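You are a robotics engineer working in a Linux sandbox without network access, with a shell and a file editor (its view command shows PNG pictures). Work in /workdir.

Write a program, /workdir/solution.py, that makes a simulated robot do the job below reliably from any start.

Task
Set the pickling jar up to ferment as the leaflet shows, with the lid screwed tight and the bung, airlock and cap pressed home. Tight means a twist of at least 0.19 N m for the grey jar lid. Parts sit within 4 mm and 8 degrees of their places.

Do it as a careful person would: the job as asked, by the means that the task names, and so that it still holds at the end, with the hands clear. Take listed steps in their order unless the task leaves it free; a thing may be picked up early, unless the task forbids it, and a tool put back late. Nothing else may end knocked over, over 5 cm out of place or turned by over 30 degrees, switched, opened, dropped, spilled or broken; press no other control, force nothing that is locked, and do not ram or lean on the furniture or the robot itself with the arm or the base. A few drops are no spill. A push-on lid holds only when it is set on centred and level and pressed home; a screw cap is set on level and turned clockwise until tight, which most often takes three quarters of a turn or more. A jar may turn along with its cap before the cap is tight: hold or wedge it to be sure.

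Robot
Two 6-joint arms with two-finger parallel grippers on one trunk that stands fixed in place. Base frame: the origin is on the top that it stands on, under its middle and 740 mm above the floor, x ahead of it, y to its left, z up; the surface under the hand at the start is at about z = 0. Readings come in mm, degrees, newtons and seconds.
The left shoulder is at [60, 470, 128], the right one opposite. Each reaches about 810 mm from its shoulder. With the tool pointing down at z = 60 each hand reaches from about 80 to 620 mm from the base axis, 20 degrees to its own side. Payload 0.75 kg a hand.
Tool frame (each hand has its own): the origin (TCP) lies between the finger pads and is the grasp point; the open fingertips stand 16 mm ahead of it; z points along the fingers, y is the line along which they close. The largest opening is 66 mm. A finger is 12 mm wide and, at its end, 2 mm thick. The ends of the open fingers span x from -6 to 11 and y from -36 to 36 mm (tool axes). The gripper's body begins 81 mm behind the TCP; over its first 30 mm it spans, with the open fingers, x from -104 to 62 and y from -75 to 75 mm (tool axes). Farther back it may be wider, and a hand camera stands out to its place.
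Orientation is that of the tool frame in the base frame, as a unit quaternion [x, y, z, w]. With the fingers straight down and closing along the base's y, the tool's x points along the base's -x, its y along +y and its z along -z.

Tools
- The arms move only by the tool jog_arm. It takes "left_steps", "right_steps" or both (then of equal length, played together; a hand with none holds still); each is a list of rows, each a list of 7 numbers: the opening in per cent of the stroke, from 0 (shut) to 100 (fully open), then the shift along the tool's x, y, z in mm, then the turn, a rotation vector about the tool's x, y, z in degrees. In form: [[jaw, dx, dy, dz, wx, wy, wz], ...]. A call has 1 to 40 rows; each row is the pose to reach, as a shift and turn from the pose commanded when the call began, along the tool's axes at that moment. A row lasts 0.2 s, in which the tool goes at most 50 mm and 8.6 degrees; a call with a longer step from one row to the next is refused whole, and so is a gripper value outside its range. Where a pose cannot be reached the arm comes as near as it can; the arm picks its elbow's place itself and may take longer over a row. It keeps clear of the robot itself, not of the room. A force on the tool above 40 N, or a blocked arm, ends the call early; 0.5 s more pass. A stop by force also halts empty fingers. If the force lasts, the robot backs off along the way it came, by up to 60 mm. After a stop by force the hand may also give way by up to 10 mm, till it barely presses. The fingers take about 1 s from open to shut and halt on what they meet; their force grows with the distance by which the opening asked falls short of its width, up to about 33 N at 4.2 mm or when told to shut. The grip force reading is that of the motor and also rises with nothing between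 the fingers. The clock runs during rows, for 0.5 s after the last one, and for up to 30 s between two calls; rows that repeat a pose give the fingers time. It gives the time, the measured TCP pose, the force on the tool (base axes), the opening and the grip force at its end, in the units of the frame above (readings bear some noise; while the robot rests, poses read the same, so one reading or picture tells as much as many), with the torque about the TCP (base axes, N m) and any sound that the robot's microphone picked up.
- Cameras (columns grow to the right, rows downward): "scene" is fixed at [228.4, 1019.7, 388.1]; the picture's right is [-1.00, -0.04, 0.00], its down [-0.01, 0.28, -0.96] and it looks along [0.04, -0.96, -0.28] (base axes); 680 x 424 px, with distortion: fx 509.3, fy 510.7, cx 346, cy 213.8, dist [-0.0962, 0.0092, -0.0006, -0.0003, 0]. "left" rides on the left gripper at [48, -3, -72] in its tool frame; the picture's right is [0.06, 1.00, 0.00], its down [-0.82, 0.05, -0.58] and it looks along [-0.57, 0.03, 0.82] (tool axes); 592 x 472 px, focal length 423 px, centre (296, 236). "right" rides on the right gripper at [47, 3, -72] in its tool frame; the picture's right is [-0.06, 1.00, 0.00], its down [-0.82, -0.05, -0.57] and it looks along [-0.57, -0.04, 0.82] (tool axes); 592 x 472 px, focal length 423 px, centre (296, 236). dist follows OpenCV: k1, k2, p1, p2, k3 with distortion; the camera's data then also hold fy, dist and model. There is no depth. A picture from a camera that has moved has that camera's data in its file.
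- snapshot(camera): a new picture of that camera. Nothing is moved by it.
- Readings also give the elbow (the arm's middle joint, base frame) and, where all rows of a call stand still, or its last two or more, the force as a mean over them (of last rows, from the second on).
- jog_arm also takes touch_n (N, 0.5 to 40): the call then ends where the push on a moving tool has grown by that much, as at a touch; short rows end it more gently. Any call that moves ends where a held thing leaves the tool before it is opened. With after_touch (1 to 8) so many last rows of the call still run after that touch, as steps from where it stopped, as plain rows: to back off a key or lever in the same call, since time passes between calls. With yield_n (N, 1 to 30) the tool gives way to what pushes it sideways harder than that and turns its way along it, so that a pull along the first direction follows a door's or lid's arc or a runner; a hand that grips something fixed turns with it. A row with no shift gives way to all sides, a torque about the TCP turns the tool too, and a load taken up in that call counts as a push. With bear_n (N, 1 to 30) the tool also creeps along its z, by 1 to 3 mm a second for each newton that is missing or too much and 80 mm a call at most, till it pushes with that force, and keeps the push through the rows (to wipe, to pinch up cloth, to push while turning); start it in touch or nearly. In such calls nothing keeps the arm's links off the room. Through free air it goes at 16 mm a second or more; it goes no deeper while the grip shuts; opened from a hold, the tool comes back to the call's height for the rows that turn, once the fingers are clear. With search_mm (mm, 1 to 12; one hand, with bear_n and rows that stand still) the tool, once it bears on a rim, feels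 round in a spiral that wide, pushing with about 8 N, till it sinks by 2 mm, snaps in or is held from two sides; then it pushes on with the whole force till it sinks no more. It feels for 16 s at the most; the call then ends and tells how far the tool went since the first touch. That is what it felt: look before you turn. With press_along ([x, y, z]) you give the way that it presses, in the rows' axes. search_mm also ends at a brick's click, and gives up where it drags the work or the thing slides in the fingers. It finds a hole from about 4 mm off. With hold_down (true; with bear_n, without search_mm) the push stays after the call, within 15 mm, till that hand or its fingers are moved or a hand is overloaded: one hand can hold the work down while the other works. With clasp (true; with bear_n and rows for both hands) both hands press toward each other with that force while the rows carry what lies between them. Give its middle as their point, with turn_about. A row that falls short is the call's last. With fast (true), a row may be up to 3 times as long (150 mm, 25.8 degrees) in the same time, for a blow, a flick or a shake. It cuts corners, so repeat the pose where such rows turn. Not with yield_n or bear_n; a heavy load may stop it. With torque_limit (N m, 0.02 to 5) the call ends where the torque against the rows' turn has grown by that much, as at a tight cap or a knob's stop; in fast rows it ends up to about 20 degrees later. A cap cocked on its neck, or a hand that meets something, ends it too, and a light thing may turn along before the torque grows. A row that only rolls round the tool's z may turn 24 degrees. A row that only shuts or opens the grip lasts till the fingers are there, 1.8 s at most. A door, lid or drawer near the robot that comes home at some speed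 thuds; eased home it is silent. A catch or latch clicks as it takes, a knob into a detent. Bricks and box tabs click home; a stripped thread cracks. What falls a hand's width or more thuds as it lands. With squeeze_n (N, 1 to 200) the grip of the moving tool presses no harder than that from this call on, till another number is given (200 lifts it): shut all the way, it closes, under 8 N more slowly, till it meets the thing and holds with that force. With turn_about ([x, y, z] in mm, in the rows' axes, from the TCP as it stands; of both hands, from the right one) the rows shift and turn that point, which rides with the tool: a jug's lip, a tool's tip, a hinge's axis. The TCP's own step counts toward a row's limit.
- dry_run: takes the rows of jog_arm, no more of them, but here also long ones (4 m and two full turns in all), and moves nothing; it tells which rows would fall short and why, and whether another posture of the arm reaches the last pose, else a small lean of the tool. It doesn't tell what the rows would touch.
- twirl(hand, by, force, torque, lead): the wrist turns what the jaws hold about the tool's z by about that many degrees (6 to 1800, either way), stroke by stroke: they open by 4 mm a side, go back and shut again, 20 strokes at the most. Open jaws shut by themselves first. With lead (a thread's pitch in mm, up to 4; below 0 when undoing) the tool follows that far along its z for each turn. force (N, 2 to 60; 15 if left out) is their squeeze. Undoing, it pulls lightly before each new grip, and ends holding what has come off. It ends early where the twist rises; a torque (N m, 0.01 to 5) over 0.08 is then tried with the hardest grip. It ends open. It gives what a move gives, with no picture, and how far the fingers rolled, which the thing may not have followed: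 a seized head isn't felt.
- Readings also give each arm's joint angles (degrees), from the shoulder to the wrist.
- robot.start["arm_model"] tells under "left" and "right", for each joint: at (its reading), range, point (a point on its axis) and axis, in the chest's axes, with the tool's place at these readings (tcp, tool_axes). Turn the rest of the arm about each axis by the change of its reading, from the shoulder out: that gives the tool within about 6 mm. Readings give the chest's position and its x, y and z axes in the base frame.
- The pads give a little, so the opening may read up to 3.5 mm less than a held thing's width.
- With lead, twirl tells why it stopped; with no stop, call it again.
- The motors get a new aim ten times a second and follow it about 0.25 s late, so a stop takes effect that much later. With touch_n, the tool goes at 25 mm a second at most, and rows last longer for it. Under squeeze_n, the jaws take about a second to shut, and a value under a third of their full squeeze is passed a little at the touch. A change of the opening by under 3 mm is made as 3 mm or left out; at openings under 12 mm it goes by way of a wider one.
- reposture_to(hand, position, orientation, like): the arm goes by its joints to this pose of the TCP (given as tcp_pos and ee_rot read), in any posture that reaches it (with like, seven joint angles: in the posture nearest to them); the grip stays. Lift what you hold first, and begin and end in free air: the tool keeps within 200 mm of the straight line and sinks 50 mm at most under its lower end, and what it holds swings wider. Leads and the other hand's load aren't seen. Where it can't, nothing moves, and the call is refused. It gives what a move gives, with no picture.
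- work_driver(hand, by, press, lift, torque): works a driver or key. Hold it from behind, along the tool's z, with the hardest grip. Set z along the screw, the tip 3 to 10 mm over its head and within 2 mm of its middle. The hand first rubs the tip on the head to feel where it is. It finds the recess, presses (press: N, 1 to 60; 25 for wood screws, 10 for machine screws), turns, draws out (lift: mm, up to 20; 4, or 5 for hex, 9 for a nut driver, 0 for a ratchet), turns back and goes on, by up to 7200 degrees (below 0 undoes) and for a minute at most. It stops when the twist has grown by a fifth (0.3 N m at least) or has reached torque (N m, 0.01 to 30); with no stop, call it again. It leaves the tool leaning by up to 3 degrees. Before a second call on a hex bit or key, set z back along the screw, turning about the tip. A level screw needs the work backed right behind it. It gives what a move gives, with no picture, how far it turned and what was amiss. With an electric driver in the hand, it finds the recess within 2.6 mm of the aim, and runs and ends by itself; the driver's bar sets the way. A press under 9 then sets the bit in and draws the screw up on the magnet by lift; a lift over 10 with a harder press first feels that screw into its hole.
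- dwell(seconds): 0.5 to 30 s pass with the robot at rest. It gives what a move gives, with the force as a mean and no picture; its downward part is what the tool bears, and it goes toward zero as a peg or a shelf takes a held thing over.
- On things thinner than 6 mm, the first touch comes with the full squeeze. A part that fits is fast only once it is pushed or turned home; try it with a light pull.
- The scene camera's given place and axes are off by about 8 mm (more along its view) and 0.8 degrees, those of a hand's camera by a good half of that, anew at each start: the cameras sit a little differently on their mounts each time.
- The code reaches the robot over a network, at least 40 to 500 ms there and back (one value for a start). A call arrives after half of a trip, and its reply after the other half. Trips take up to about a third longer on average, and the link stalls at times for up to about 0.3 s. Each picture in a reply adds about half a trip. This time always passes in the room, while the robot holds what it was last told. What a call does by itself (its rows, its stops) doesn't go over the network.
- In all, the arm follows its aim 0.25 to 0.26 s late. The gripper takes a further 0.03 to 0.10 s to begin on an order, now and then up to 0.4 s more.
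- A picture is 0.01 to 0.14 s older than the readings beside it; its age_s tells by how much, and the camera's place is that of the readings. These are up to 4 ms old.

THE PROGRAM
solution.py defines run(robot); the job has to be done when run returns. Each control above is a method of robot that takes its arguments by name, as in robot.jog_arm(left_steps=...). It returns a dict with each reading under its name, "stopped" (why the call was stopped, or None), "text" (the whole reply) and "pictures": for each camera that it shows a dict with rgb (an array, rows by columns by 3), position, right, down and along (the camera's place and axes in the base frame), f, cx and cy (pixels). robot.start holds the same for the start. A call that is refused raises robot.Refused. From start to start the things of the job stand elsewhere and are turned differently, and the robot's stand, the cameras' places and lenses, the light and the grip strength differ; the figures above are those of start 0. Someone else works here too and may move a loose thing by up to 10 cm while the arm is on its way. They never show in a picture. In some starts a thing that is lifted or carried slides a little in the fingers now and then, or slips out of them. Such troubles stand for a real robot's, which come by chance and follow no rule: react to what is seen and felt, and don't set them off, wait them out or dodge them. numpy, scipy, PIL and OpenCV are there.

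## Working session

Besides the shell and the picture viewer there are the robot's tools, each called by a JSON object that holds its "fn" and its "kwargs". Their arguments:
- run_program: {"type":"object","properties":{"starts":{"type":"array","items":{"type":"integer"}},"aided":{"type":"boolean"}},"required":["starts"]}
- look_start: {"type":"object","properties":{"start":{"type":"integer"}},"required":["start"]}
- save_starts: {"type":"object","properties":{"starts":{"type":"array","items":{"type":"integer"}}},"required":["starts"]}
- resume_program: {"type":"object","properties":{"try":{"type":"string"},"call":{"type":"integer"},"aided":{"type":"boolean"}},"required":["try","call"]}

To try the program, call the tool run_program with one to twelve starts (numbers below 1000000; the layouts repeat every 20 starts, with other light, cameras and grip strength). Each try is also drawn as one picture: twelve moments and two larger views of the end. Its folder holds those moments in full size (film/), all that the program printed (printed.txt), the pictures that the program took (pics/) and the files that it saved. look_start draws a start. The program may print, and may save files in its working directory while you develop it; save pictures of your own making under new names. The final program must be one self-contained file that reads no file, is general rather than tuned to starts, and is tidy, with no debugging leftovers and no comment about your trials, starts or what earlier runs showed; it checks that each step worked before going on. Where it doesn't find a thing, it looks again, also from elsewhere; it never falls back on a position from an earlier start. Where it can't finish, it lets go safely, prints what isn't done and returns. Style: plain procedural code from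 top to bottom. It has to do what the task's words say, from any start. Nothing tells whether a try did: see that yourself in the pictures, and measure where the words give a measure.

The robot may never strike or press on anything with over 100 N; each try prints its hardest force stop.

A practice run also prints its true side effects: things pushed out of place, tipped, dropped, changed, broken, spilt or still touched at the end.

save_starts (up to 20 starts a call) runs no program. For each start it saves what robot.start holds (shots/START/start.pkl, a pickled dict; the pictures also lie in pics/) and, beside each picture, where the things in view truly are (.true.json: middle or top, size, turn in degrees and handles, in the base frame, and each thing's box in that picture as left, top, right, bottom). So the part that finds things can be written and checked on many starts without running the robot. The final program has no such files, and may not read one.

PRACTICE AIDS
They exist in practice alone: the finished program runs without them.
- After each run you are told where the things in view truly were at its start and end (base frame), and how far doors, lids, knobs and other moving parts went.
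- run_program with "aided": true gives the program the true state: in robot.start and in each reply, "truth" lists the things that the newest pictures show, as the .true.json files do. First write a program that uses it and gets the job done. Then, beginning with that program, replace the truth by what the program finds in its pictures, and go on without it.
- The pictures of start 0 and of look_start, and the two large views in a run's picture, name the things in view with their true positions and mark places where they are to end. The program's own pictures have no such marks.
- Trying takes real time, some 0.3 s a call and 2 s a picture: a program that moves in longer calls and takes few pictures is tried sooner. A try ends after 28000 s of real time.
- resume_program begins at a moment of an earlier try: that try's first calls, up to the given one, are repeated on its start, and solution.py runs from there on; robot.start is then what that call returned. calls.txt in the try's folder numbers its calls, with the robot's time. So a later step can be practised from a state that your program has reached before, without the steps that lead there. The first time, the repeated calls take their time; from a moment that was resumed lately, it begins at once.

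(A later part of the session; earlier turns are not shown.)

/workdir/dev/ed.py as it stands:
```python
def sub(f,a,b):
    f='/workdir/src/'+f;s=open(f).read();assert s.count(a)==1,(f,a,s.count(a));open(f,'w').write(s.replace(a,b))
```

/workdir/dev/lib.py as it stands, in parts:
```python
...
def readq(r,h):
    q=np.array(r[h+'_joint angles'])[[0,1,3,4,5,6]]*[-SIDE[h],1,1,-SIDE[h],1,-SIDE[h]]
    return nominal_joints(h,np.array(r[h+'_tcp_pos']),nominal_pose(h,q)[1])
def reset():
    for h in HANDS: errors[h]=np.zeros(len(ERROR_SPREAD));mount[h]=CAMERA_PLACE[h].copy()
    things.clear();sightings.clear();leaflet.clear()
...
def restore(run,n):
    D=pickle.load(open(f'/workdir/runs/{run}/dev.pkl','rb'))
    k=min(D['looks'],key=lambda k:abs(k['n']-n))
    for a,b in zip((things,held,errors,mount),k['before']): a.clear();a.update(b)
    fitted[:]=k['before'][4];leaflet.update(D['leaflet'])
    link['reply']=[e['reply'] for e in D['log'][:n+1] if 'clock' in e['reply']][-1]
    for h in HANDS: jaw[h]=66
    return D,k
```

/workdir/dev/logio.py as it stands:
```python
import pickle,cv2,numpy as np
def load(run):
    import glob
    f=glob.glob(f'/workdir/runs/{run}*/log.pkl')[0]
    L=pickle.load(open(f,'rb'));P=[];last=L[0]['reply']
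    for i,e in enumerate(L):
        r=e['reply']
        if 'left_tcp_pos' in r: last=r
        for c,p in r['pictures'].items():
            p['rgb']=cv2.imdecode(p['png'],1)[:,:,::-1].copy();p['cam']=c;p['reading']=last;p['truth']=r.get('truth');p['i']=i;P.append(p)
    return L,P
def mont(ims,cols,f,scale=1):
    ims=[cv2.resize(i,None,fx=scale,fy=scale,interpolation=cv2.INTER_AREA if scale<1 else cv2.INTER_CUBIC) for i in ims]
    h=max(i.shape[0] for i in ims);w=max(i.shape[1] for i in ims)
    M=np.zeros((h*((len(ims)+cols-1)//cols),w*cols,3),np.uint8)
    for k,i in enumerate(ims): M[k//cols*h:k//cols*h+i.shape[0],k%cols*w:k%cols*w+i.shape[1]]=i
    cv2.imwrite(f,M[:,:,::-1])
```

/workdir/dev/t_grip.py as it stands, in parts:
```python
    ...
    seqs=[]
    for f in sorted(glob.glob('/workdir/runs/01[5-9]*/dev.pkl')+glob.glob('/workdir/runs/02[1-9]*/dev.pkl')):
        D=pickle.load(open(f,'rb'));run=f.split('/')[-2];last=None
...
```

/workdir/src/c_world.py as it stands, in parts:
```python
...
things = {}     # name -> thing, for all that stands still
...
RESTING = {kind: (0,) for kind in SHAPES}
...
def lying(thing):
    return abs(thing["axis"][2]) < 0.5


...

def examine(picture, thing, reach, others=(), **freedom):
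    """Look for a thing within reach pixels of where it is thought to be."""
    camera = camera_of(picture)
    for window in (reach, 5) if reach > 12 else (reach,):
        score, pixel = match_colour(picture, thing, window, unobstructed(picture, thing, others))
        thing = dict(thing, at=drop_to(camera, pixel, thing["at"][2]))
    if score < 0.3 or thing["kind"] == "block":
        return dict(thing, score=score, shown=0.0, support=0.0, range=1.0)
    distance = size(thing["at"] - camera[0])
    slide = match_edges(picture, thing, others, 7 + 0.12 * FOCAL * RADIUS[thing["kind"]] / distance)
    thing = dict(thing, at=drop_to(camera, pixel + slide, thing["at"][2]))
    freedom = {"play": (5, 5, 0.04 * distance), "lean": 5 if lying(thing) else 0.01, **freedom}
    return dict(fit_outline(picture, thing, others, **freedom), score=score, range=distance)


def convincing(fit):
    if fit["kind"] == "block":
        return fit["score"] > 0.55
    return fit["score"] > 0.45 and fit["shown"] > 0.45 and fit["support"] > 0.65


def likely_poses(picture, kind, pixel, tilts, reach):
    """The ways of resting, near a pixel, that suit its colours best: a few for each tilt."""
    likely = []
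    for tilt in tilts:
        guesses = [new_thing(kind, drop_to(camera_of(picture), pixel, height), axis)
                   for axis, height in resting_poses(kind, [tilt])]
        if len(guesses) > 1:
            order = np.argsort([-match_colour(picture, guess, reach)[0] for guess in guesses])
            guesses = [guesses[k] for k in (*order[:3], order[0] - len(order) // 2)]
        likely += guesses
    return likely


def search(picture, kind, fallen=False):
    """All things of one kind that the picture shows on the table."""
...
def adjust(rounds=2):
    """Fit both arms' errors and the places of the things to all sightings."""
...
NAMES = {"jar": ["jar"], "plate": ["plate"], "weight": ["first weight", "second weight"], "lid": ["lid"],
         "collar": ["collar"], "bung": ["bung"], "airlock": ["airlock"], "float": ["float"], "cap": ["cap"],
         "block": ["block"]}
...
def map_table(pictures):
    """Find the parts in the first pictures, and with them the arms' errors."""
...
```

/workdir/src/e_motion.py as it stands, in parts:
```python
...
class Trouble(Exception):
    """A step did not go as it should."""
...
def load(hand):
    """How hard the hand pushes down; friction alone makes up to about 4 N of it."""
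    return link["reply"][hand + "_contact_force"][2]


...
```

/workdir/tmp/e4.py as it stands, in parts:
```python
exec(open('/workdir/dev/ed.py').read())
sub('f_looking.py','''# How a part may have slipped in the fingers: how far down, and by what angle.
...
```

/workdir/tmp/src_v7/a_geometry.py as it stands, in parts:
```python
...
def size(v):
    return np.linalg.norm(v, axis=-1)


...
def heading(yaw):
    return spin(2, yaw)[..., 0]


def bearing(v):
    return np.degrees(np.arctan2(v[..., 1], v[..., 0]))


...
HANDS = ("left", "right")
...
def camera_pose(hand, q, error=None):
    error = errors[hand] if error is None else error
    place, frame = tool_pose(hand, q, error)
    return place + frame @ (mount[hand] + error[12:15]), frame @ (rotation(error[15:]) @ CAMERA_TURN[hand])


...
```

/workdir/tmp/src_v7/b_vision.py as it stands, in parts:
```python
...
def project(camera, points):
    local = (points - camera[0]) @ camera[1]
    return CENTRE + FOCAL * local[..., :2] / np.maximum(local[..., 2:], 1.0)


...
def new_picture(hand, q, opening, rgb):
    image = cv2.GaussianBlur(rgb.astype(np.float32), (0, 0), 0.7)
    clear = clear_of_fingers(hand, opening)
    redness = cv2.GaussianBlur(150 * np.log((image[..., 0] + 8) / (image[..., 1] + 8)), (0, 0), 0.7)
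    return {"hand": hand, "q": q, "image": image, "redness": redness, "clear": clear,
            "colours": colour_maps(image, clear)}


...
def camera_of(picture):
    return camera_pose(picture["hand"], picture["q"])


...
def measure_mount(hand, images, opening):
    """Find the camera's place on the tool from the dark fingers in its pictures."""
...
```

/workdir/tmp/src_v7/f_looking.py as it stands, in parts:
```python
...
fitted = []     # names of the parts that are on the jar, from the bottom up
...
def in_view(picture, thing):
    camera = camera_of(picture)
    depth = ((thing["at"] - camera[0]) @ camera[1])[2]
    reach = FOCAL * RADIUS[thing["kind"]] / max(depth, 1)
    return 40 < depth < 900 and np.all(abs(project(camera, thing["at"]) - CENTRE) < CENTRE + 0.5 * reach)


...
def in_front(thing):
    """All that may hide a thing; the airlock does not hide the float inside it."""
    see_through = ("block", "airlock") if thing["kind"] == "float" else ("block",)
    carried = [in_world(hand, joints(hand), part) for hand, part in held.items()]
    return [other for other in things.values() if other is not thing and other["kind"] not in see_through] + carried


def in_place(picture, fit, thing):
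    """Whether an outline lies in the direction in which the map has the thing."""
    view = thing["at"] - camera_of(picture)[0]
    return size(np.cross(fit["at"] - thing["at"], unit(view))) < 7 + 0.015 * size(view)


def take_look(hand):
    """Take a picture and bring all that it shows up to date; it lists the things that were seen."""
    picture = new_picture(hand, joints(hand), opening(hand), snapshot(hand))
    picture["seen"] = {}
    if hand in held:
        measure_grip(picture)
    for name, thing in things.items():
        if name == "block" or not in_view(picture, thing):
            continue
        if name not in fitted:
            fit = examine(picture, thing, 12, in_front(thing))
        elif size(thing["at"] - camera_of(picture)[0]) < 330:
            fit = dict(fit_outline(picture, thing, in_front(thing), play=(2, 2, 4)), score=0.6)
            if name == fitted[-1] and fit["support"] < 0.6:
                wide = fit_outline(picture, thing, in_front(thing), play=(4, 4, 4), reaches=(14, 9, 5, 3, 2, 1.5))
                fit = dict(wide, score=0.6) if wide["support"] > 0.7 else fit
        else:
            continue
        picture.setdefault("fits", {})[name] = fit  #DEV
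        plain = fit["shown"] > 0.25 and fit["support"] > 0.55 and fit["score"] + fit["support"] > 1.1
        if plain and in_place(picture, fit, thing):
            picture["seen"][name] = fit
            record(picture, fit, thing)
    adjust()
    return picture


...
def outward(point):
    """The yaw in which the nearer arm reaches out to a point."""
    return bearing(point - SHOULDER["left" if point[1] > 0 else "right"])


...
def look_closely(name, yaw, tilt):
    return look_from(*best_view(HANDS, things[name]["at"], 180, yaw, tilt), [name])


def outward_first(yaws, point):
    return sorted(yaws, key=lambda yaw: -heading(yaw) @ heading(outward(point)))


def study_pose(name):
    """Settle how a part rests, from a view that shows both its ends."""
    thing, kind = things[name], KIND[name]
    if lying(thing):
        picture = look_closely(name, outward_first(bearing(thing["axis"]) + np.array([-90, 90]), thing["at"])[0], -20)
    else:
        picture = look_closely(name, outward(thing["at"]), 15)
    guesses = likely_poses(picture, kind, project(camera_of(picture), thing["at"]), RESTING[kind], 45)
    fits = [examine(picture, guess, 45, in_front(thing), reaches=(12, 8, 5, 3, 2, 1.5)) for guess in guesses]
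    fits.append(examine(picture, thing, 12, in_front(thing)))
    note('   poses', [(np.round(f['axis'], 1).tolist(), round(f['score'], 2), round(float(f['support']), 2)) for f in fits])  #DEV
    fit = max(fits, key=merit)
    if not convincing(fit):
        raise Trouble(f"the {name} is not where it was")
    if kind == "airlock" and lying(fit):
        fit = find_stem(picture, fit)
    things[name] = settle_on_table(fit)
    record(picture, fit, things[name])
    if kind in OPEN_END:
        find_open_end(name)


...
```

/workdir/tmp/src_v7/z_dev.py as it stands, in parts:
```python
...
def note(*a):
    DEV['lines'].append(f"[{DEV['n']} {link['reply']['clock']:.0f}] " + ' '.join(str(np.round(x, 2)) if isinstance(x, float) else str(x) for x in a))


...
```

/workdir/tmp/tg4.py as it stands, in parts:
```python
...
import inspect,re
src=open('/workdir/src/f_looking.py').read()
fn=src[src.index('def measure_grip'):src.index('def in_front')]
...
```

View /workdir/tmp/show.png

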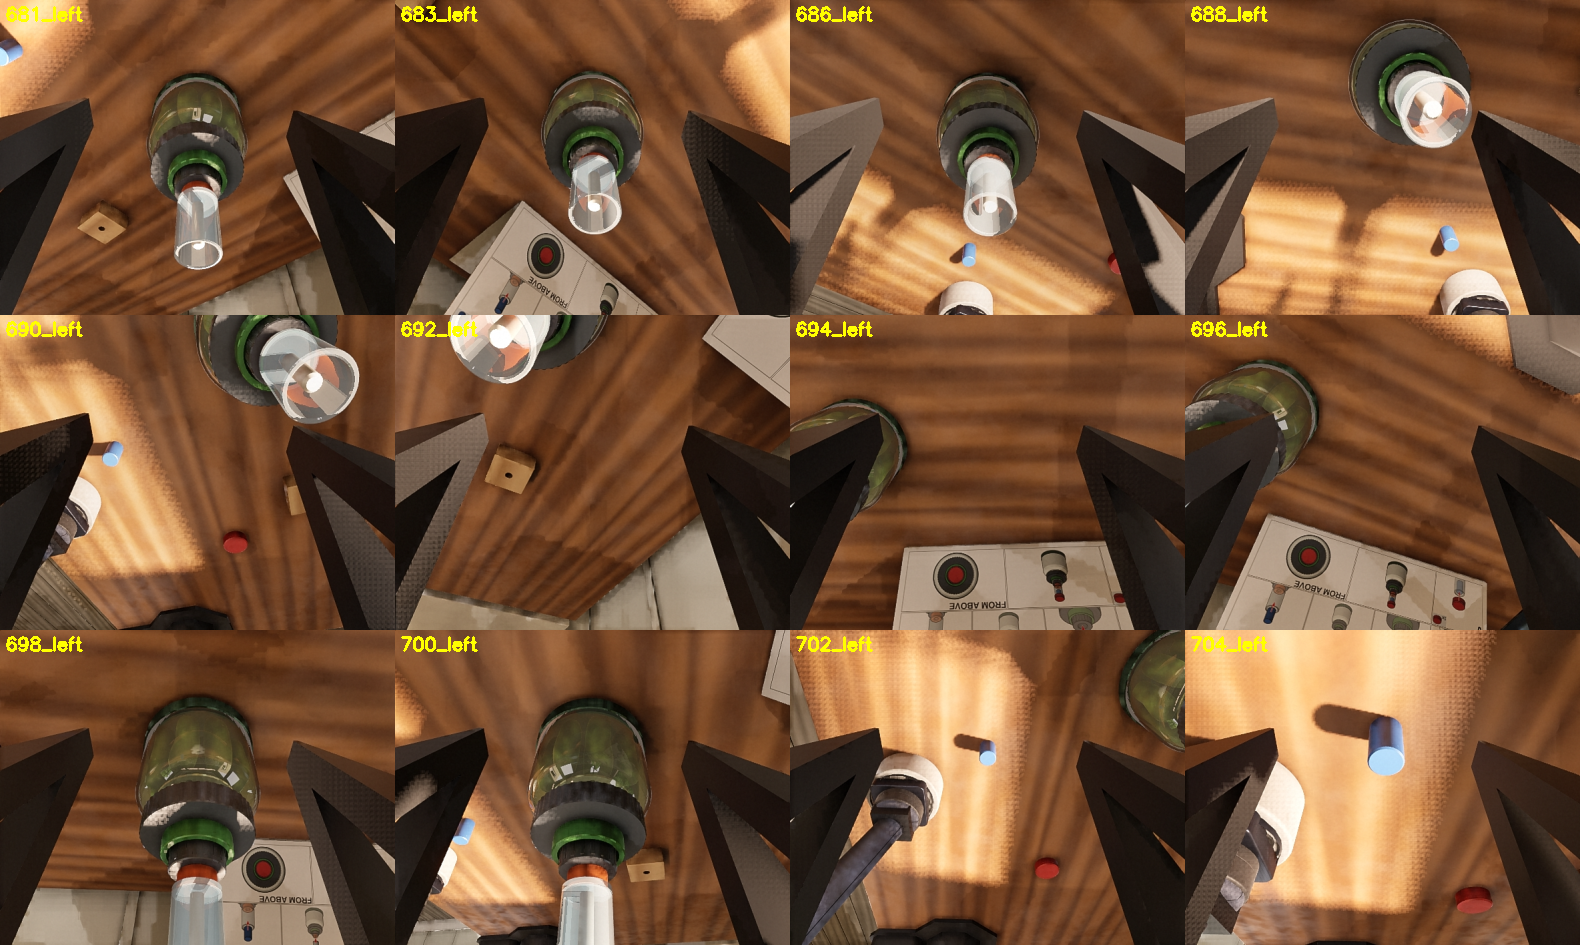

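```bash
cd /workdir; cat > tmp/f1.py <<'E'
exec(open('/workdir/dev/lib.py').read())
reset()
out=[]
for n in (702,704,690,688):
    rgb=cv2.imread(f'/workdir/runs/025_start248/pics/{n}_left.png')[:,:,::-1].copy()
    p=new_picture('left',np.zeros(6),66,rgb)
    im=p['image'];logs=np.log(im+4);a,b,l=logs[...,0]-logs[...,1],logs[...,1]-logs[...,2],logs.mean(2)
    wood = (a > 0.22) & (a < 0.6) & (abs(b - a - 0.07) < 0.15) & (l > 3.6) & (p['clear'] > 0)
    base=[np.median(c[wood]) for c in (a,b,l)]
    print(n,wood.sum(),np.round(base,2))
    if n==704:
        for x,y in ((301,195),(301,165),(285,160),(318,160),(300,145),(350,200),(250,250)):
            print((x,y),im[y,x],'a,b,l',np.round([a[y,x]-base[0],b[y,x]-base[1],l[y,x]-base[2]],2),p['colours']['blue'][y,x])
    out.append(np.hstack([rgb,np.dstack([p['colours']['blue']*255]*3).astype(np.uint8)]))
cv2.imwrite('/workdir/tmp/show.png',np.vstack(out[:2])[:,:,::-1])
E
python3 tmp/f1.py; cat dev/colmap.py
```

```text
702 148086 [0.45 0.49 4.52]
704 151388 [0.37 0.44 4.9 ]
(301, 195) [184.24 221.83 250.72] a,b,l [-0.55 -0.56  0.5 ] 0.42301318
(301, 165) [92.93 69.87 72.65] a,b,l [-0.1  -0.48 -0.49] 0.0
(285, 160) [ 70.58  79.44 113.9 ] a,b,l [-0.48 -0.78 -0.39] 1.0
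(318, 160) [138.87 162.52 204.76] a,b,l [-0.52 -0.66  0.24] 0.78724045
(300, 145) [97.12 71.17 73.14] a,b,l [-0.07 -0.46 -0.47] 0.0
(350, 200) [220.53 160.64 110.09] a,b,l [-0.06 -0.07  0.19] 0.0
(250, 250) [249.07 194.42 129.5 ] a,b,l [-0.12 -0.04  0.34] 0.0
690 148533 [0.46 0.48 4.37]
688 155047 [0.46 0.49 4.41]
exec(open('/workdir/dev/lib.py').read())
col=sys.argv[1];rows=[]
for a in sys.argv[2:]:
    run,n=a.split(':');D,k=restore(run,int(n));h=k['hand']
    rgb=np.ascontiguousarray(cv2.imdecode(D['log'][k['i']]['reply']['png'][h],1)[:,:,::-1])
    p=new_picture(h,k['q'],k['opening'],rgb)
    m=np.repeat((p['colours'][col]*255).astype(np.uint8)[...,None],3,2)
    rows.append(cv2.resize(np.vstack([rgb,m]),None,fx=.7,fy=.7))
cv2.imwrite('/workdir/tmp/show.png',np.hstack(rows)[:,:,::-1])
```

View /workdir/tmp/show.png

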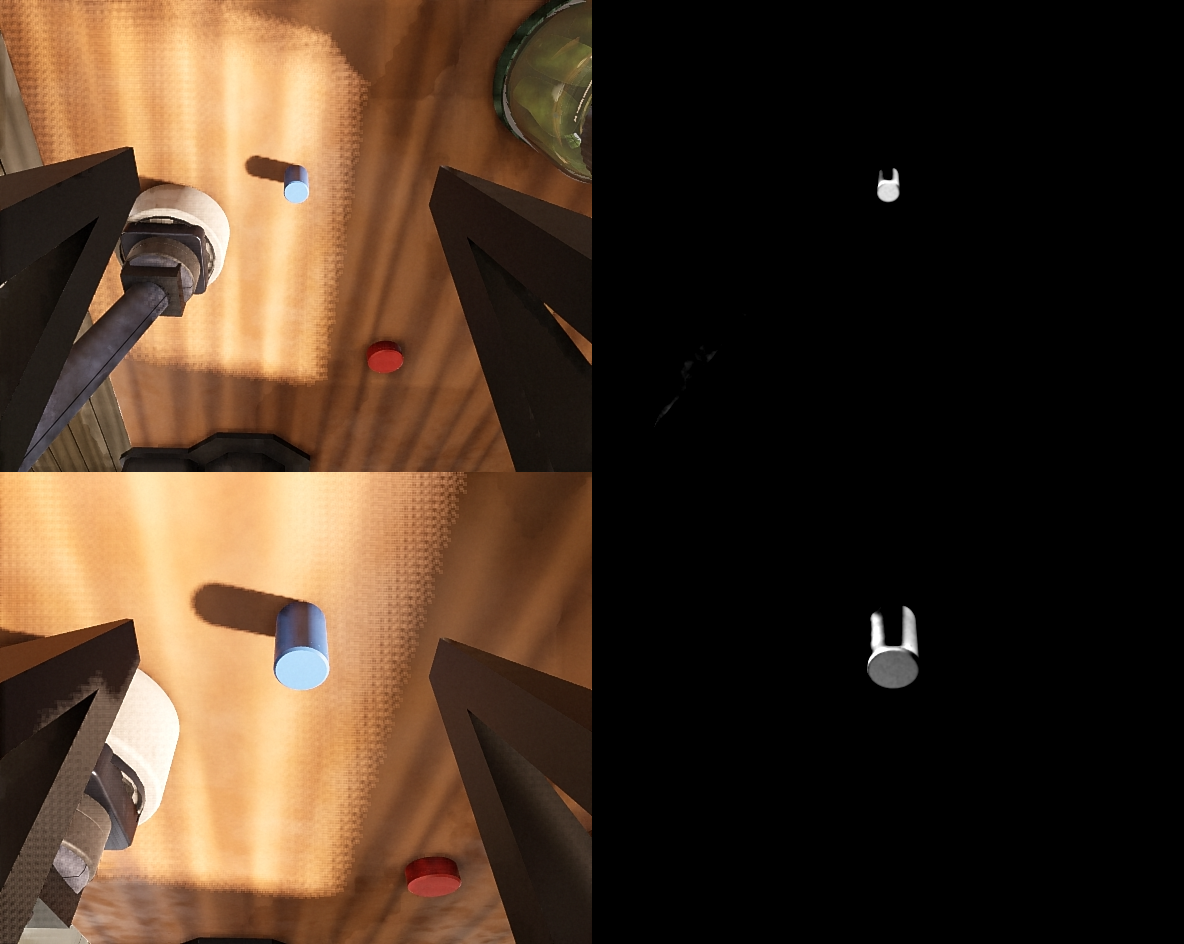

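```bash
cd /workdir; cat > dev/t_exam.py <<'E'
exec(open('/workdir/dev/lib.py').read())
import collections
src=open('/workdir/src/c_world.py').read()
exec(src[src.index('def examine'):src.index('def convincing')].replace('score < 0.3','score < -9'))
rng=np.random.default_rng(0);rows=[]
runs=sorted(glob.glob('/workdir/runs/01[5-9]*/dev.pkl')+glob.glob('/workdir/runs/02[1-4]*/dev.pkl'))[int(sys.argv[1])::2]
t0=time.time()
for f in runs:
    D=pickle.load(open(f,'rb'));run=f.split('/')[-2]
    for k in D.get('looks',[]):
        h=k['hand'];r=D['log'][k['i']]['reply']
        for a,b in zip((things,held,errors,mount),k['before']): a.clear();a.update(b)
        if held: continue
        fitted[:]=k['before'][4];p=None;eye=camera_pose(h,k['q'])[0]
        for name,th in things.items():
            if name in fitted or name in('block','jar') or size(th['at']-eye)>260 or not in_view({'hand':h,'q':k['q']},th): continue
            T=[t for t in r.get('truth') or [] if t['name'].split()[-1]==th['kind'] and size(np.array(t['centre'][:2])-th['at'][:2])<16]
            if not T: continue
            p=p or new_picture(h,k['q'],k['opening'],np.ascontiguousarray(cv2.imdecode(r['png'][h],1)[:,:,::-1]))
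            for there in (1,0):
                g=th if there else dict(th,at=th['at']+heading(rng.uniform(0,360))*rng.uniform(15,70))
                fit=examine(p,g,12,in_front(th))
                rows.append((th['kind'],there,fit['score'],float(fit['support']),float(fit['shown']),bool(in_place(p,fit,g)),size((fit['at']-th['at'])[:2]),run,k['n']))
    if time.time()-t0>520: break
pickle.dump(rows,open(f'/workdir/tmp/exam{sys.argv[1]}.pkl','wb'));print(len(rows),run)
E
(python3 dev/t_exam.py 0 & python3 dev/t_exam.py 1; wait); cat > tmp/ex2.py <<'E'
import pickle,numpy as np
R=pickle.load(open('/workdir/tmp/exam0.pkl','rb'))+pickle.load(open('/workdir/tmp/exam1.pkl','rb'))
for kind in sorted({r[0] for r in R}):
    P=[r for r in R if r[0]==kind and r[1] and r[4]>.45];N=[r for r in R if r[0]==kind and not r[1] and r[4]>.25 and r[6]>9]
    a=np.array([r[2:5] for r in P]);b=np.array([r[2:5] for r in N])
    print(kind,len(P),'score',np.percentile(a[:,0],[0,2,10,50]).round(2),'support',np.percentile(a[:,1],[0,2,10,50]).round(2),'| absent',len(N),'support',np.percentile(b[:,1],[50,98,100]).round(2))
    print('   low',[(round(r[2],2),round(r[3],2),round(r[4],1),r[7][1:],r[8]) for r in sorted(P,key=lambda r:r[2])[:4]])
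    print('   false',[(round(r[2],2),round(r[3],2),round(r[4],1)) for r in sorted(N,key=lambda r:-r[3])[:5]])
E
python3 tmp/ex2.py
```

```text
1690 024_start238
2000 024_start237
airlock 191 score [0.58 0.65 0.84 0.96] support [0.5  0.78 0.84 0.92] | absent 177 support [0.24 0.49 0.51]
   low [(0.58, 0.83, 0.5, '21_start86', 25), (0.59, 0.96, 0.6, '23_start223', 253), (0.63, 0.85, 0.5, '19_start86', 25), (0.63, 0.85, 0.6, '17_start86', 25)]
   false [(0.2, 0.51, 1.0), (0.16, 0.5, 0.7), (0.52, 0.5, 1.0), (0.42, 0.49, 0.5), (0.37, 0.48, 1.0)]
bung 276 score [0.44 0.52 0.59 0.87] support [0.3  0.35 0.42 0.93] | absent 251 support [0.12 0.43 0.58]
   low [(0.44, 0.51, 1.0, '15_start70', 237), (0.48, 0.94, 1.0, '16_start83', 144), (0.48, 0.5, 1.0, '15_start63', 243), (0.49, 0.5, 1.0, '15_start63', 241)]
   false [(0.1, 0.58, 1.0), (0.02, 0.57, 1.0), (0.0, 0.48, 1.0), (0.57, 0.46, 0.4), (0.0, 0.45, 1.0)]
cap 222 score [0.67 0.89 0.95 0.98] support [0.68 0.8  0.9  0.98] | absent 209 support [0.14 0.44 0.53]
   low [(0.67, 0.96, 0.5, '15_start63', 231), (0.78, 1.0, 0.5, '17_start106', 115), (0.83, 0.97, 0.5, '19_start66', 112), (0.87, 0.82, 0.9, '23_start230', 235)]
   false [(0.37, 0.53, 0.4), (0.38, 0.47, 1.0), (0.0, 0.45, 0.4), (0.12, 0.45, 0.6), (0.21, 0.44, 0.7)]
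collar 153 score [0.74 0.79 0.89 0.94] support [0.57 0.72 0.75 0.82] | absent 136 support [0.17 0.38 0.43]
   low [(0.74, 0.72, 0.9, '15_start61', 107), (0.75, 0.57, 1.0, '17_start66', 388), (0.75, 0.83, 1.0, '15_start61', 243), (0.79, 0.81, 1.0, '15_start61', 245)]
   false [(0.09, 0.43, 1.0), (0.24, 0.42, 0.7), (0.3, 0.42, 0.3), (0.03, 0.37, 0.9), (0.02, 0.35, 0.3)]
float 207 score [0.32 0.56 0.76 0.92] support [0.76 0.82 0.87 0.97] | absent 172 support [0.13 0.45 0.58]
   low [(0.32, 0.99, 1.0, '16_start83', 27), (0.41, 0.98, 1.0, '24_start231', 111), (0.45, 1.0, 1.0, '24_start231', 109), (0.47, 0.99, 1.0, '16_start83', 25)]
   false [(0.0, 0.58, 0.8), (0.06, 0.5, 0.9), (0.0, 0.47, 0.5), (0.09, 0.46, 0.5), (0.0, 0.44, 0.6)]
lid 120 score [0.61 0.69 0.79 0.86] support [0.66 0.69 0.75 0.86] | absent 107 support [0.17 0.33 0.39]
   low [(0.61, 0.89, 0.8, '21_start209', 112), (0.65, 0.7, 0.7, '16_start83', 48), (0.68, 0.86, 0.8, '21_start209', 114), (0.7, 0.86, 0.8, '24_start209', 103)]
   false [(-0.04, 0.39, 0.3), (0.2, 0.34, 0.4), (0.08, 0.33, 0.8), (0.05, 0.32, 0.9), (-0.1, 0.32, 0.8)]
plate 139 score [0.56 0.6  0.86 0.92] support [0.47 0.79 0.84 0.92] | absent 122 support [0.15 0.32 0.47]
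   low [(0.56, 0.88, 0.9, '17_start106', 47), (0.57, 0.47, 0.9, '17_start66', 51), (0.59, 0.95, 0.9, '15_start66', 46), (0.61, 0.8, 0.8, '17_start66', 53)]
   false [(0.21, 0.47, 0.7), (-0.03, 0.35, 0.4), (0.15, 0.34, 0.7), (0.29, 0.29, 0.8), (0.25, 0.28, 0.4)]
weight 349 score [0.35 0.49 0.61 0.86] support [0.45 0.85 0.93 0.98] | absent 313 support [0.14 0.34 0.44]
   low [(0.35, 0.8, 1.0, '19_start86', 137), (0.43, 0.96, 1.0, '23_start227', 57), (0.44, 1.0, 0.8, '23_start227', 55), (0.46, 0.97, 1.0, '17_start70', 104)]
   false [(0.63, 0.44, 0.7), (0.09, 0.42, 0.3), (0.22, 0.41, 0.4), (0.0, 0.39, 0.3), (0.7, 0.39, 1.0)]
```

```bash
cd /workdir; cat > tmp/ex3.py <<'E'
import pickle,numpy as np,collections
R=pickle.load(open('/workdir/tmp/exam0.pkl','rb'))+pickle.load(open('/workdir/tmp/exam1.pkl','rb'))
P=[r for r in R if r[1] and r[4]>.45 and r[3]<.65]
print(collections.Counter((r[0],r[7]) for r in P))
N=[r for r in R if not r[1] and r[6]>9 and r[3]>.55]
print([(r[0],round(r[2],2),round(r[3],2),round(r[4],2)) for r in N])
E
python3 tmp/ex3.py
python3 - <<'E'
exec(open('/workdir/dev/ed.py').read())
sub('c_world.py','if score < 0.3 or thing["kind"] == "block":','if score < 0.1 or thing["kind"] == "block":')
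sub('c_world.py','''def convincing(fit):
    if fit["kind"] == "block":
        return fit["score"] > 0.55
    return fit["score"] > 0.45 and fit["shown"] > 0.45 and fit["support"] > 0.65
''','''def convincing(fit):
    """Sunlight and reflections can spoil a part's colour, so a sharp outline needs little of it."""
    if fit["kind"] == "block":
        return fit["score"] > 0.55
    return fit["shown"] > 0.45 and fit["support"] > (0.65 if fit["score"] > 0.45 else 0.8)
''')
sub('f_looking.py','''        plain = fit["shown"] > 0.25 and fit["support"] > 0.55 and fit["score"] + fit["support"] > 1.1
''','''        plain = fit["shown"] > 0.25 and fit["support"] > np.clip(1.1 - fit["score"], 0.55, 0.8)
''')
sub('f_looking.py','''    if lying(thing):
        picture = look_closely(name, outward_first(bearing(thing["axis"]) + np.array([-90, 90]), thing["at"])[0], -20)
    else:
        picture = look_closely(name, outward(thing["at"]), 15)
    guesses = likely_poses(picture, kind, project(camera_of(picture), thing["at"]), RESTING[kind], 45)
    fits = [examine(picture, guess, 45, in_front(thing), reaches=(12, 8, 5, 3, 2, 1.5)) for guess in guesses]
    fits.append(examine(picture, thing, 12, in_front(thing)))
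    note('   poses', [(np.round(f['axis'], 1).tolist(), round(f['score'], 2), round(float(f['support']), 2)) for f in fits])  #DEV
    fit = max(fits, key=merit)
    if not convincing(fit):
        raise Trouble(f"the {name} is not where it was")
''','''    yaws = bearing(thing["axis"]) + np.array([-90, 90]) if lying(thing) else outward(thing["at"]) + np.array([0, 80, -80])
    for yaw in outward_first(yaws, thing["at"]):
        picture = look_closely(name, yaw, -20 if lying(thing) else 15)
        guesses = likely_poses(picture, kind, project(camera_of(picture), thing["at"]), RESTING[kind], 45)
        fits = [examine(picture, guess, 45, in_front(thing), reaches=(12, 8, 5, 3, 2, 1.5)) for guess in guesses]
        fits.append(examine(picture, thing, 12, in_front(thing)))
        note('   poses', [(np.round(f['axis'], 1).tolist(), round(f['score'], 2), round(float(f['support']), 2)) for f in fits])  #DEV
        fit = max(fits, key=merit)
        if convincing(fit):
            break
    else:
        raise Trouble(f"the {name} is not where it was")
'''.replace('''    yaws = bearing(thing["axis"]) + np.array([-90, 90]) if lying(thing) else outward(thing["at"]) + np.array([0, 80, -80])
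    for yaw in outward_first(yaws, thing["at"]):
''','''    yaw, turns = (bearing(thing["axis"]), [-90, 90]) if lying(thing) else (outward(thing["at"]), [0, 80, -80])
    for yaw in outward_first(yaw + np.array(turns), thing["at"]):
'''.replace('    yaw, turns =','    ahead, turns =').replace('outward_first(yaw +','outward_first(ahead +')))
E
sed -n '/^def study_pose/,/^def find_stem/p' src/f_looking.py; ls dev
```

```text
Counter({('bung', '015_start70'): 25, ('bung', '015_start68'): 22, ('bung', '015_start63'): 12, ('weight', '019_start86'): 2, ('airlock', '015_start65'): 1, ('plate', '017_start66'): 1, ('weight', '017_start66'): 1, ('collar', '017_start66'): 1, ('airlock', '019_start106'): 1, ('bung', '017_start68'): 1, ('airlock', '021_start86'): 1})
[('bung', 0.1, 0.58, 1.0), ('bung', 0.02, 0.57, 1.0), ('airlock', 0.0, 0.88, 0.1), ('collar', 0.42, 0.61, 0.06), ('airlock', 0.16, 0.62, 0.08), ('float', 0.0, 0.58, 0.77)]
def study_pose(name):
    """Settle how a part rests, from a view that shows both its ends."""
    thing, kind = things[name], KIND[name]
    ahead, turns = (bearing(thing["axis"]), [-90, 90]) if lying(thing) else (outward(thing["at"]), [0, 80, -80])
    for yaw in outward_first(ahead + np.array(turns), thing["at"]):
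        picture = look_closely(name, yaw, -20 if lying(thing) else 15)
        guesses = likely_poses(picture, kind, project(camera_of(picture), thing["at"]), RESTING[kind], 45)
        fits = [examine(picture, guess, 45, in_front(thing), reaches=(12, 8, 5, 3, 2, 1.5)) for guess in guesses]
        fits.append(examine(picture, thing, 12, in_front(thing)))
        note('   poses', [(np.round(f['axis'], 1).tolist(), round(f['score'], 2), round(float(f['support']), 2)) for f in fits])  #DEV
        fit = max(fits, key=merit)
        if convincing(fit):
            break
    else:
        raise Trouble(f"the {name} is not where it was")
    if kind == "airlock" and lying(fit):
        fit = find_stem(picture, fit)
    things[name] = settle_on_table(fit)
    record(picture, fit, things[name])
    if kind in OPEN_END:
        find_open_end(name)


def find_stem(picture, fit):
aims.py
an1.py
an2.py
an3.py
base0.py
col.py
colmap.py
crops.py
ed.py
exp1.py
exp2.py
exp3.py
exp4.py
exp_flip.py
exp_press.py
exp_self.py
fing.py
fing2.py
fit0.py
fit1.py
fit2.py
kin.py
lastpics.py
lib.py
logio.py
lowstat.py
op.py
pics.py
presses.py
short.py
show.py
sum.py
t_aside.py
t_entry.py
t_exam.py
t_glare.py
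t_grip.py
t_jar.py
t_out.py
t_plan.py
t_pose.py
t_seated.py
t_seated2.py
t_self.py
t_self2.py
t_stem.py
t_survey.py
t_views.py
tight.py
torq.py
tr.py
troubles.py
```

```bash
cd /workdir; cat dev/t_survey.py; cat dev/t_glare.py | head -30; cat > tmp/f2.py <<'E'
exec(open('/workdir/dev/lib.py').read())
reset()
def camera_of(p): return p['cam']
for n in (688,690,702,704):
    rgb=cv2.imread(f'/workdir/runs/025_start248/pics/{n}_left.png')[:,:,::-1].copy();c=json.load(open(f'/workdir/runs/025_start248/pics/{n}_left.json'))
    p=new_picture('left',np.zeros(6),66,rgb);p['cam']=(np.array(c['position']),np.array([c['right'],c['down'],c['along']]).T)
    for kind in NAMES:
        for f in search(p,kind,True): print(n,kind,f['at'],f['axis'],round(f['score'],2),round(float(f['support']),2))
E
python3 tmp/f2.py
```

```text
exec(open('/workdir/dev/lib.py').read())
for st in map(int,sys.argv[1:]):
    L,P=load(f'00{7 if st<30 and st!=28 else 8}_start{st}');P=P[3:15];reset();t0=time.time()
    for h in HANDS: measure_mount(h,[p['rgb'] for p in P if p['cam']==h],66)
    pics=[new_picture(p['cam'],readq(p['reading'],p['cam']),66,p['rgb']) for p in P]
    map_table(pics);r=adjust()
    T={(t['name'].split()[-1],tuple(np.round(np.array(t['centre'][:2])/8))):t for p in P+[dict(truth=L[0]['reply']['truth'])] for t in p['truth'] or []}.values()
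    A=[];B=[];N=[];ex=''
    for n,t in things.items():
        c=[u for u in T if u['name'].endswith(t['kind'])]
        if not c: continue
        u=min(c,key=lambda u:size(np.array(u['centre'][:2])-t['at'][:2]));A.append(t['at'][:2]);B.append(u['centre'][:2]);N.append(n)
        if n=='airlock': ex+=f" yaw {(bearing(t['axis'])-u['yaw']+90+180)%360-180:.0f}"
    A=np.array(A);B=np.array(B,float);ok=size(A-B)<30;a=A-A[ok].mean(0);b=B-B[ok].mean(0);th=np.degrees(np.arctan2((a[ok,0]*b[ok,1]-a[ok,1]*b[ok,0]).sum(),(a[ok]*b[ok]).sum()))
    e=size(a@spin(2,th)[:2,:2].T-b)
    lf=[u for u in T if u['name']=='leaflet'][0];lm=leaflet['foot']+96*heading(leaflet['yaw'])
    print(st,'miss',[n for ns in NAMES.values() for n in ns if n not in things],'n',len(sightings),'res',np.percentile(size(r),[50,90,100]).round(1),'off',(A-B)[ok].mean(0).round(0),'err',e.round(1),ex,'leaf',(lm[:2]-lf['centre'][:2]).round(0),round(leaflet['yaw']-lf['yaw']-90),f'{time.time()-t0:.0f}s')
    if len(sys.argv)==2:
        for h in HANDS: print(mount[h]-CAMERA_PLACE[h],errors[h])
        mont([draw(p,things.values()) for p in pics],4,'tmp/a.png',.8)
exec(open('/workdir/dev/lib.py').read())
import collections
# collect pixel samples of the coloured parts (from well-fitted outlines) and of wood
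out=[]
for f in sorted(glob.glob('/workdir/runs/01[3-9]*/dev.pkl')+glob.glob('/workdir/runs/021*/dev.pkl')):
    D=pickle.load(open(f,'rb'));run=f.split('/')[-2]
    for k in D.get('looks',[]):
        if not k['fits']: continue
        h=k['hand'];rgb=None
        for a,b in zip((things,held,errors,mount),k['before']): a.clear();a.update(b)
        cam=camera_pose(h,k['q'])
        for n,fit in k['fits'].items():
            if n not in things: continue
            th=fit if fit['support']>.7 else things[n]
            if size(th['at']-cam[0])>450: continue
            if rgb is None:
                rgb=cv2.imdecode(D['log'][k['i']]['reply']['png'][h],1)[:,:,::-1];clear=clear_of_fingers(h,k['opening'])>0
            s=silhouette(th,cam)>0
            if s.sum()<200 or (s&clear).sum()<.8*s.sum(): continue
            px=rgb[s&clear]
            out.append((run,k['n'],n,n in k['before'][4],float((px.max(1)>=248).mean()),float(fit['score']),float(fit['support']),np.median(px,0)))
pickle.dump(out,open('tmp/glare.pkl','wb'))
by=collections.defaultdict(list)
for o in out:
    if o[4]>.25: by[o[0],o[2],o[3]].append(o)
for k,v in by.items(): print(k,len(v),'glare',np.round(max(o[4] for o in v),2),'score',np.round(np.percentile([o[5] for o in v],[0,50]),2),'support',np.round(np.percentile([o[6] for o in v],[0,50]),2),max(v,key=lambda o:o[4])[7],max(v,key=lambda o:o[4])[1])
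print(len(out),len({o[0] for o in out}))
688 float [116.65  43.3   25.32] [0.83 0.5  0.25] 0.73 0.89
690 float [115.42  40.6   24.01] [-0.  0.  1.] 0.7 0.91
690 cap [ 242.73 -200.35   29.71] [-0.  0.  1.] 0.99 0.92
690 block [ 377.98 -139.1    15.  ] [0. 0. 1.] 0.62 0.0
702 jar [314.1  149.39  60.24] [-0.  0.  1.] 0.84 1.0
702 float [105.66  34.96  21.5 ] [-0. -0. -1.] 0.54 0.76
702 cap [ 234.96 -208.24   28.84] [0. 0. 1.] 0.96 0.88
704 float [103.07  48.27  24.38] [-0. -0. -1.] 0.45 0.86
704 cap [ 235.24 -198.61   27.53] [0. 0. 1.] 0.64 0.88
```

```bash
cd /workdir; (timeout 560 python3 dev/t_survey.py 20 21 22 23 24 25 26 27 28 29 > tmp/o1.txt 2>&1 & timeout 560 python3 dev/t_survey.py 30 31 32 33 34 35 36 37 38 39 > tmp/o2.txt 2>&1; wait); cat tmp/o1.txt tmp/o2.txt | cut -c1-220
```

```text
Traceback (most recent call last):
  File "/workdir/dev/t_survey.py", line 3, in <module>
    L,P=load(f'00{7 if st<30 and st!=28 else 8}_start{st}');P=P[3:15];reset();t0=time.time()
        ~~~~^^^^^^^^^^^^^^^^^^^^^^^^^^^^^^^^^^^^^^^^^^^^^^^
  File "/workdir/src/e_motion.py", line 47, in load
    return link["reply"][hand + "_contact_force"][2]
           ~~~~^^^^^^^^^
KeyError: 'reply'
Traceback (most recent call last):
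  File "/workdir/dev/t_survey.py", line 3, in <module>
    L,P=load(f'00{7 if st<30 and st!=28 else 8}_start{st}');P=P[3:15];reset();t0=time.time()
        ~~~~^^^^^^^^^^^^^^^^^^^^^^^^^^^^^^^^^^^^^^^^^^^^^^^
  File "/workdir/src/e_motion.py", line 47, in load
    return link["reply"][hand + "_contact_force"][2]
           ~~~~^^^^^^^^^
KeyError: 'reply'
```

```bash
cd /workdir; cat > dev/t_survey2.py <<'E'
exec(open('/workdir/dev/lib.py').read())
runs=sorted(glob.glob('/workdir/runs/019*/dev.pkl')+glob.glob('/workdir/runs/02[1-9]*/dev.pkl'))[int(sys.argv[1])::2]
for f in runs:
    D=pickle.load(open(f,'rb'));L=D['log'];reset();t0=time.time();shots=[];last=None;T={}
    for e in L:
        r=e['reply']
        if 'clock' in r and 'left_joint angles' in r: last=r
        for t in r.get('truth') or []: T.setdefault((t['name'].split()[-1],tuple(np.round(np.array(t['centre'][:2])/8))),t)
        if e['call'] in('start','snapshot'):
            shots+=[(h,readq(last,h),np.ascontiguousarray(cv2.imdecode(r['png'][h],1)[:,:,::-1])) for h in HANDS if h in r['png']]
        if len(shots)>=14: break
    for h in HANDS: measure_mount(h,[s[2] for s in shots if s[0]==h],66)
    map_table([new_picture(h,q,66,rgb) for h,q,rgb in shots]);r=adjust()
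    A=[];B=[]
    for n,t in things.items():
        c=[u for u in T.values() if u['name'].endswith(t['kind'])]
        if c: A.append(t['at'][:2]);B.append(min(c,key=lambda u:size(np.array(u['centre'][:2])-t['at'][:2]))['centre'][:2])
    d=np.array(A)-B
    print(f.split('/')[-2],'miss',[n for ns in NAMES.values() for n in ns if n not in things],'n',len(sightings),'res',np.percentile(size(r),[50,90,100]).round(1),'err',size(d-np.median(d,0)).max().round(1),f'{time.time()-t0:.0f}s',flush=True)
E
(timeout 560 python3 dev/t_survey2.py 0 > tmp/o1.txt 2>&1 & timeout 560 python3 dev/t_survey2.py 1 > tmp/o2.txt 2>&1; wait); cat tmp/o1.txt tmp/o2.txt | cut -c1-160
```

```text
019_start106 miss [] n 55 res [0.7 1.6 2.7] err 4.4 19s
019_start63 miss [] n 47 res [0.6 1.1 3.5] err 1.5 24s
019_start66 miss [] n 55 res [0.6 1.2 2.1] err 5.6 21s
019_start75 miss [] n 49 res [0.7 2.  4.7] err 2.6 21s
019_start79 miss [] n 45 res [ 0.7  1.2 23. ] err 2.2 20s
021_start201 miss [] n 48 res [ 0.6  1.4 12.9] err 1.6 23s
021_start214 miss [] n 44 res [0.9 1.6 3. ] err 4.0 23s
021_start218 miss [] n 46 res [ 0.8  1.7 27. ] err 16.9 22s
021_start220 miss [] n 48 res [0.8 1.4 5.1] err 3.2 18s
021_start224 miss [] n 48 res [0.9 2.4 9.6] err 4.7 21s
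023_start201 miss [] n 47 res [ 0.6  1.2 12.3] err 3.2 21s
023_start222 miss [] n 46 res [0.7 1.9 3.5] err 4.5 14s
023_start226 miss [] n 50 res [0.6 1.1 1.5] err 5.2 21s
023_start228 miss [] n 36 res [0.6 2.  5.4] err 2.7 16s
024_start209 miss [] n 53 res [ 0.8  1.7 22.4] err 1.4 32s
024_start231 miss [] n 41 res [0.7 1.4 3.1] err 2.3 25s
024_start234 miss [] n 44 res [0.8 1.6 4. ] err 4.1 33s
024_start237 miss [] n 43 res [0.7 1.7 4.4] err 4.5 19s
019_start62 miss [] n 48 res [0.9 1.8 3.1] err 3.0 17s
019_start64 miss [] n 48 res [0.8 2.3 8.6] err 3.7 26s
019_start72 miss [] n 47 res [0.8 1.9 6.4] err 2.5 22s
019_start76 miss [] n 45 res [0.7 1.5 2.6] err 4.8 21s
019_start86 miss [] n 57 res [0.6 1.3 1.8] err 5.4 19s
021_start209 miss [] n 52 res [ 0.7  1.6 22.9] err 1.7 27s
021_start217 miss [] n 46 res [0.9 2.9 5. ] err 5.7 15s
021_start219 miss [] n 47 res [ 0.8  1.9 20.2] err 16.3 16s
021_start222 miss [] n 47 res [0.8 1.8 3.5] err 5.4 14s
021_start86 miss [] n 57 res [0.7 1.  1.4] err 5.0 16s
023_start218 miss [] n 45 res [ 0.8  1.4 15.3] err 2.1 26s
023_start223 miss [] n 48 res [0.7 1.4 2.7] err 1.7 20s
023_start227 miss [] n 45 res [0.6 1.5 6.8] err 2.7 17s
023_start230 miss [] n 44 res [0.6 1.4 2.8] err 3.8 15s
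024_start229 miss [] n 51 res [0.8 1.8 3.4] err 2.5 20s
024_start233 miss [] n 43 res [0.8 1.5 2.5] err 4.6 20s
024_start236 miss [] n 48 res [0.7 1.7 3. ] err 4.0 21s
024_start238 miss [] n 43 res [ 0.6  1.5 15.6] err 1.0 25s
```

```bash
cd /workdir; cat > tmp/sv3.py <<'E'
exec(open('/workdir/dev/lib.py').read())
if sys.argv[1]=='old':
    src=open('/workdir/tmp/src_v7/c_world.py').read();exec(src[src.index('def examine'):src.index('def likely_poses')])
for run in ('021_start218','021_start219','019_start79','024_start209'):
    D=pickle.load(open(f'/workdir/runs/{run}/dev.pkl','rb'));L=D['log'];reset();shots=[];last=None;T={}
    for e in L:
        r=e['reply']
        if 'clock' in r and 'left_joint angles' in r: last=r
        for t in r.get('truth') or []: T.setdefault((t['name'].split()[-1],tuple(np.round(np.array(t['centre'][:2])/8))),t)
        if e['call'] in('start','snapshot'):
            shots+=[(h,readq(last,h),np.ascontiguousarray(cv2.imdecode(r['png'][h],1)[:,:,::-1])) for h in HANDS if h in r['png']]
        if len(shots)>=14: break
    for h in HANDS: measure_mount(h,[s[2] for s in shots if s[0]==h],66)
    map_table([new_picture(h,q,66,rgb) for h,q,rgb in shots]);r=adjust()
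    A=[];B=[];N=[]
    for n,t in things.items():
        c=[u for u in T.values() if u['name'].endswith(t['kind'])]
        if c: N.append(n);A.append(t['at'][:2]);B.append(min(c,key=lambda u:size(np.array(u['centre'][:2])-t['at'][:2]))['centre'][:2])
    d=np.array(A)-B;e=size(d-np.median(d,0))
    S=[s for h in HANDS for s in sightings if s['hand']==h]
    print(sys.argv[1],run,'n',len(sightings),'worst res',[(S[i]['thing']['kind'],round(float(size(r)[i]),1)) for i in np.argsort(-size(r))[:2]],'err',N[e.argmax()],e.max().round(1),flush=True)
E
(python3 tmp/sv3.py old > tmp/o1.txt 2>&1 & python3 tmp/sv3.py new > tmp/o2.txt 2>&1; wait); cat tmp/o1.txt tmp/o2.txt
```

```text
old 021_start218 n 46 worst res [('airlock', 27.0), ('airlock', 25.3)] err airlock 16.9
old 021_start219 n 47 worst res [('airlock', 20.2), ('airlock', 19.7)] err airlock 16.3
old 019_start79 n 45 worst res [('airlock', 23.0), ('airlock', 20.7)] err first weight 2.2
old 024_start209 n 52 worst res [('airlock', 22.4), ('jar', 2.9)] err plate 1.4
new 021_start218 n 46 worst res [('airlock', 27.0), ('airlock', 25.3)] err airlock 16.9
new 021_start219 n 47 worst res [('airlock', 20.2), ('airlock', 19.7)] err airlock 16.3
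new 019_start79 n 45 worst res [('airlock', 23.0), ('airlock', 20.7)] err first weight 2.2
new 024_start209 n 53 worst res [('airlock', 22.4), ('jar', 2.9)] err plate 1.4
```

```bash
cd /workdir; python3 - <<'E'
exec(open('/workdir/dev/ed.py').read())
sub('f_looking.py','"""Settle how a part rests, from a view that shows both its ends."""','"""Settle how a part rests, from a view that shows both its ends; an unclear view is followed by another."""')
E
./mk.sh final; awk 'length>120' solution.py | wc -l; grep -c "DEV\|note(" solution.py; rm -rf tmp/src_v8; cp -r src tmp/src_v8; cp solution.py tmp/solution_v8.py; md5sum solution.py
```

```text
1897 solution.py
0
0
6a577bf8fd9471e423c58f9976124ecf  solution.py
```

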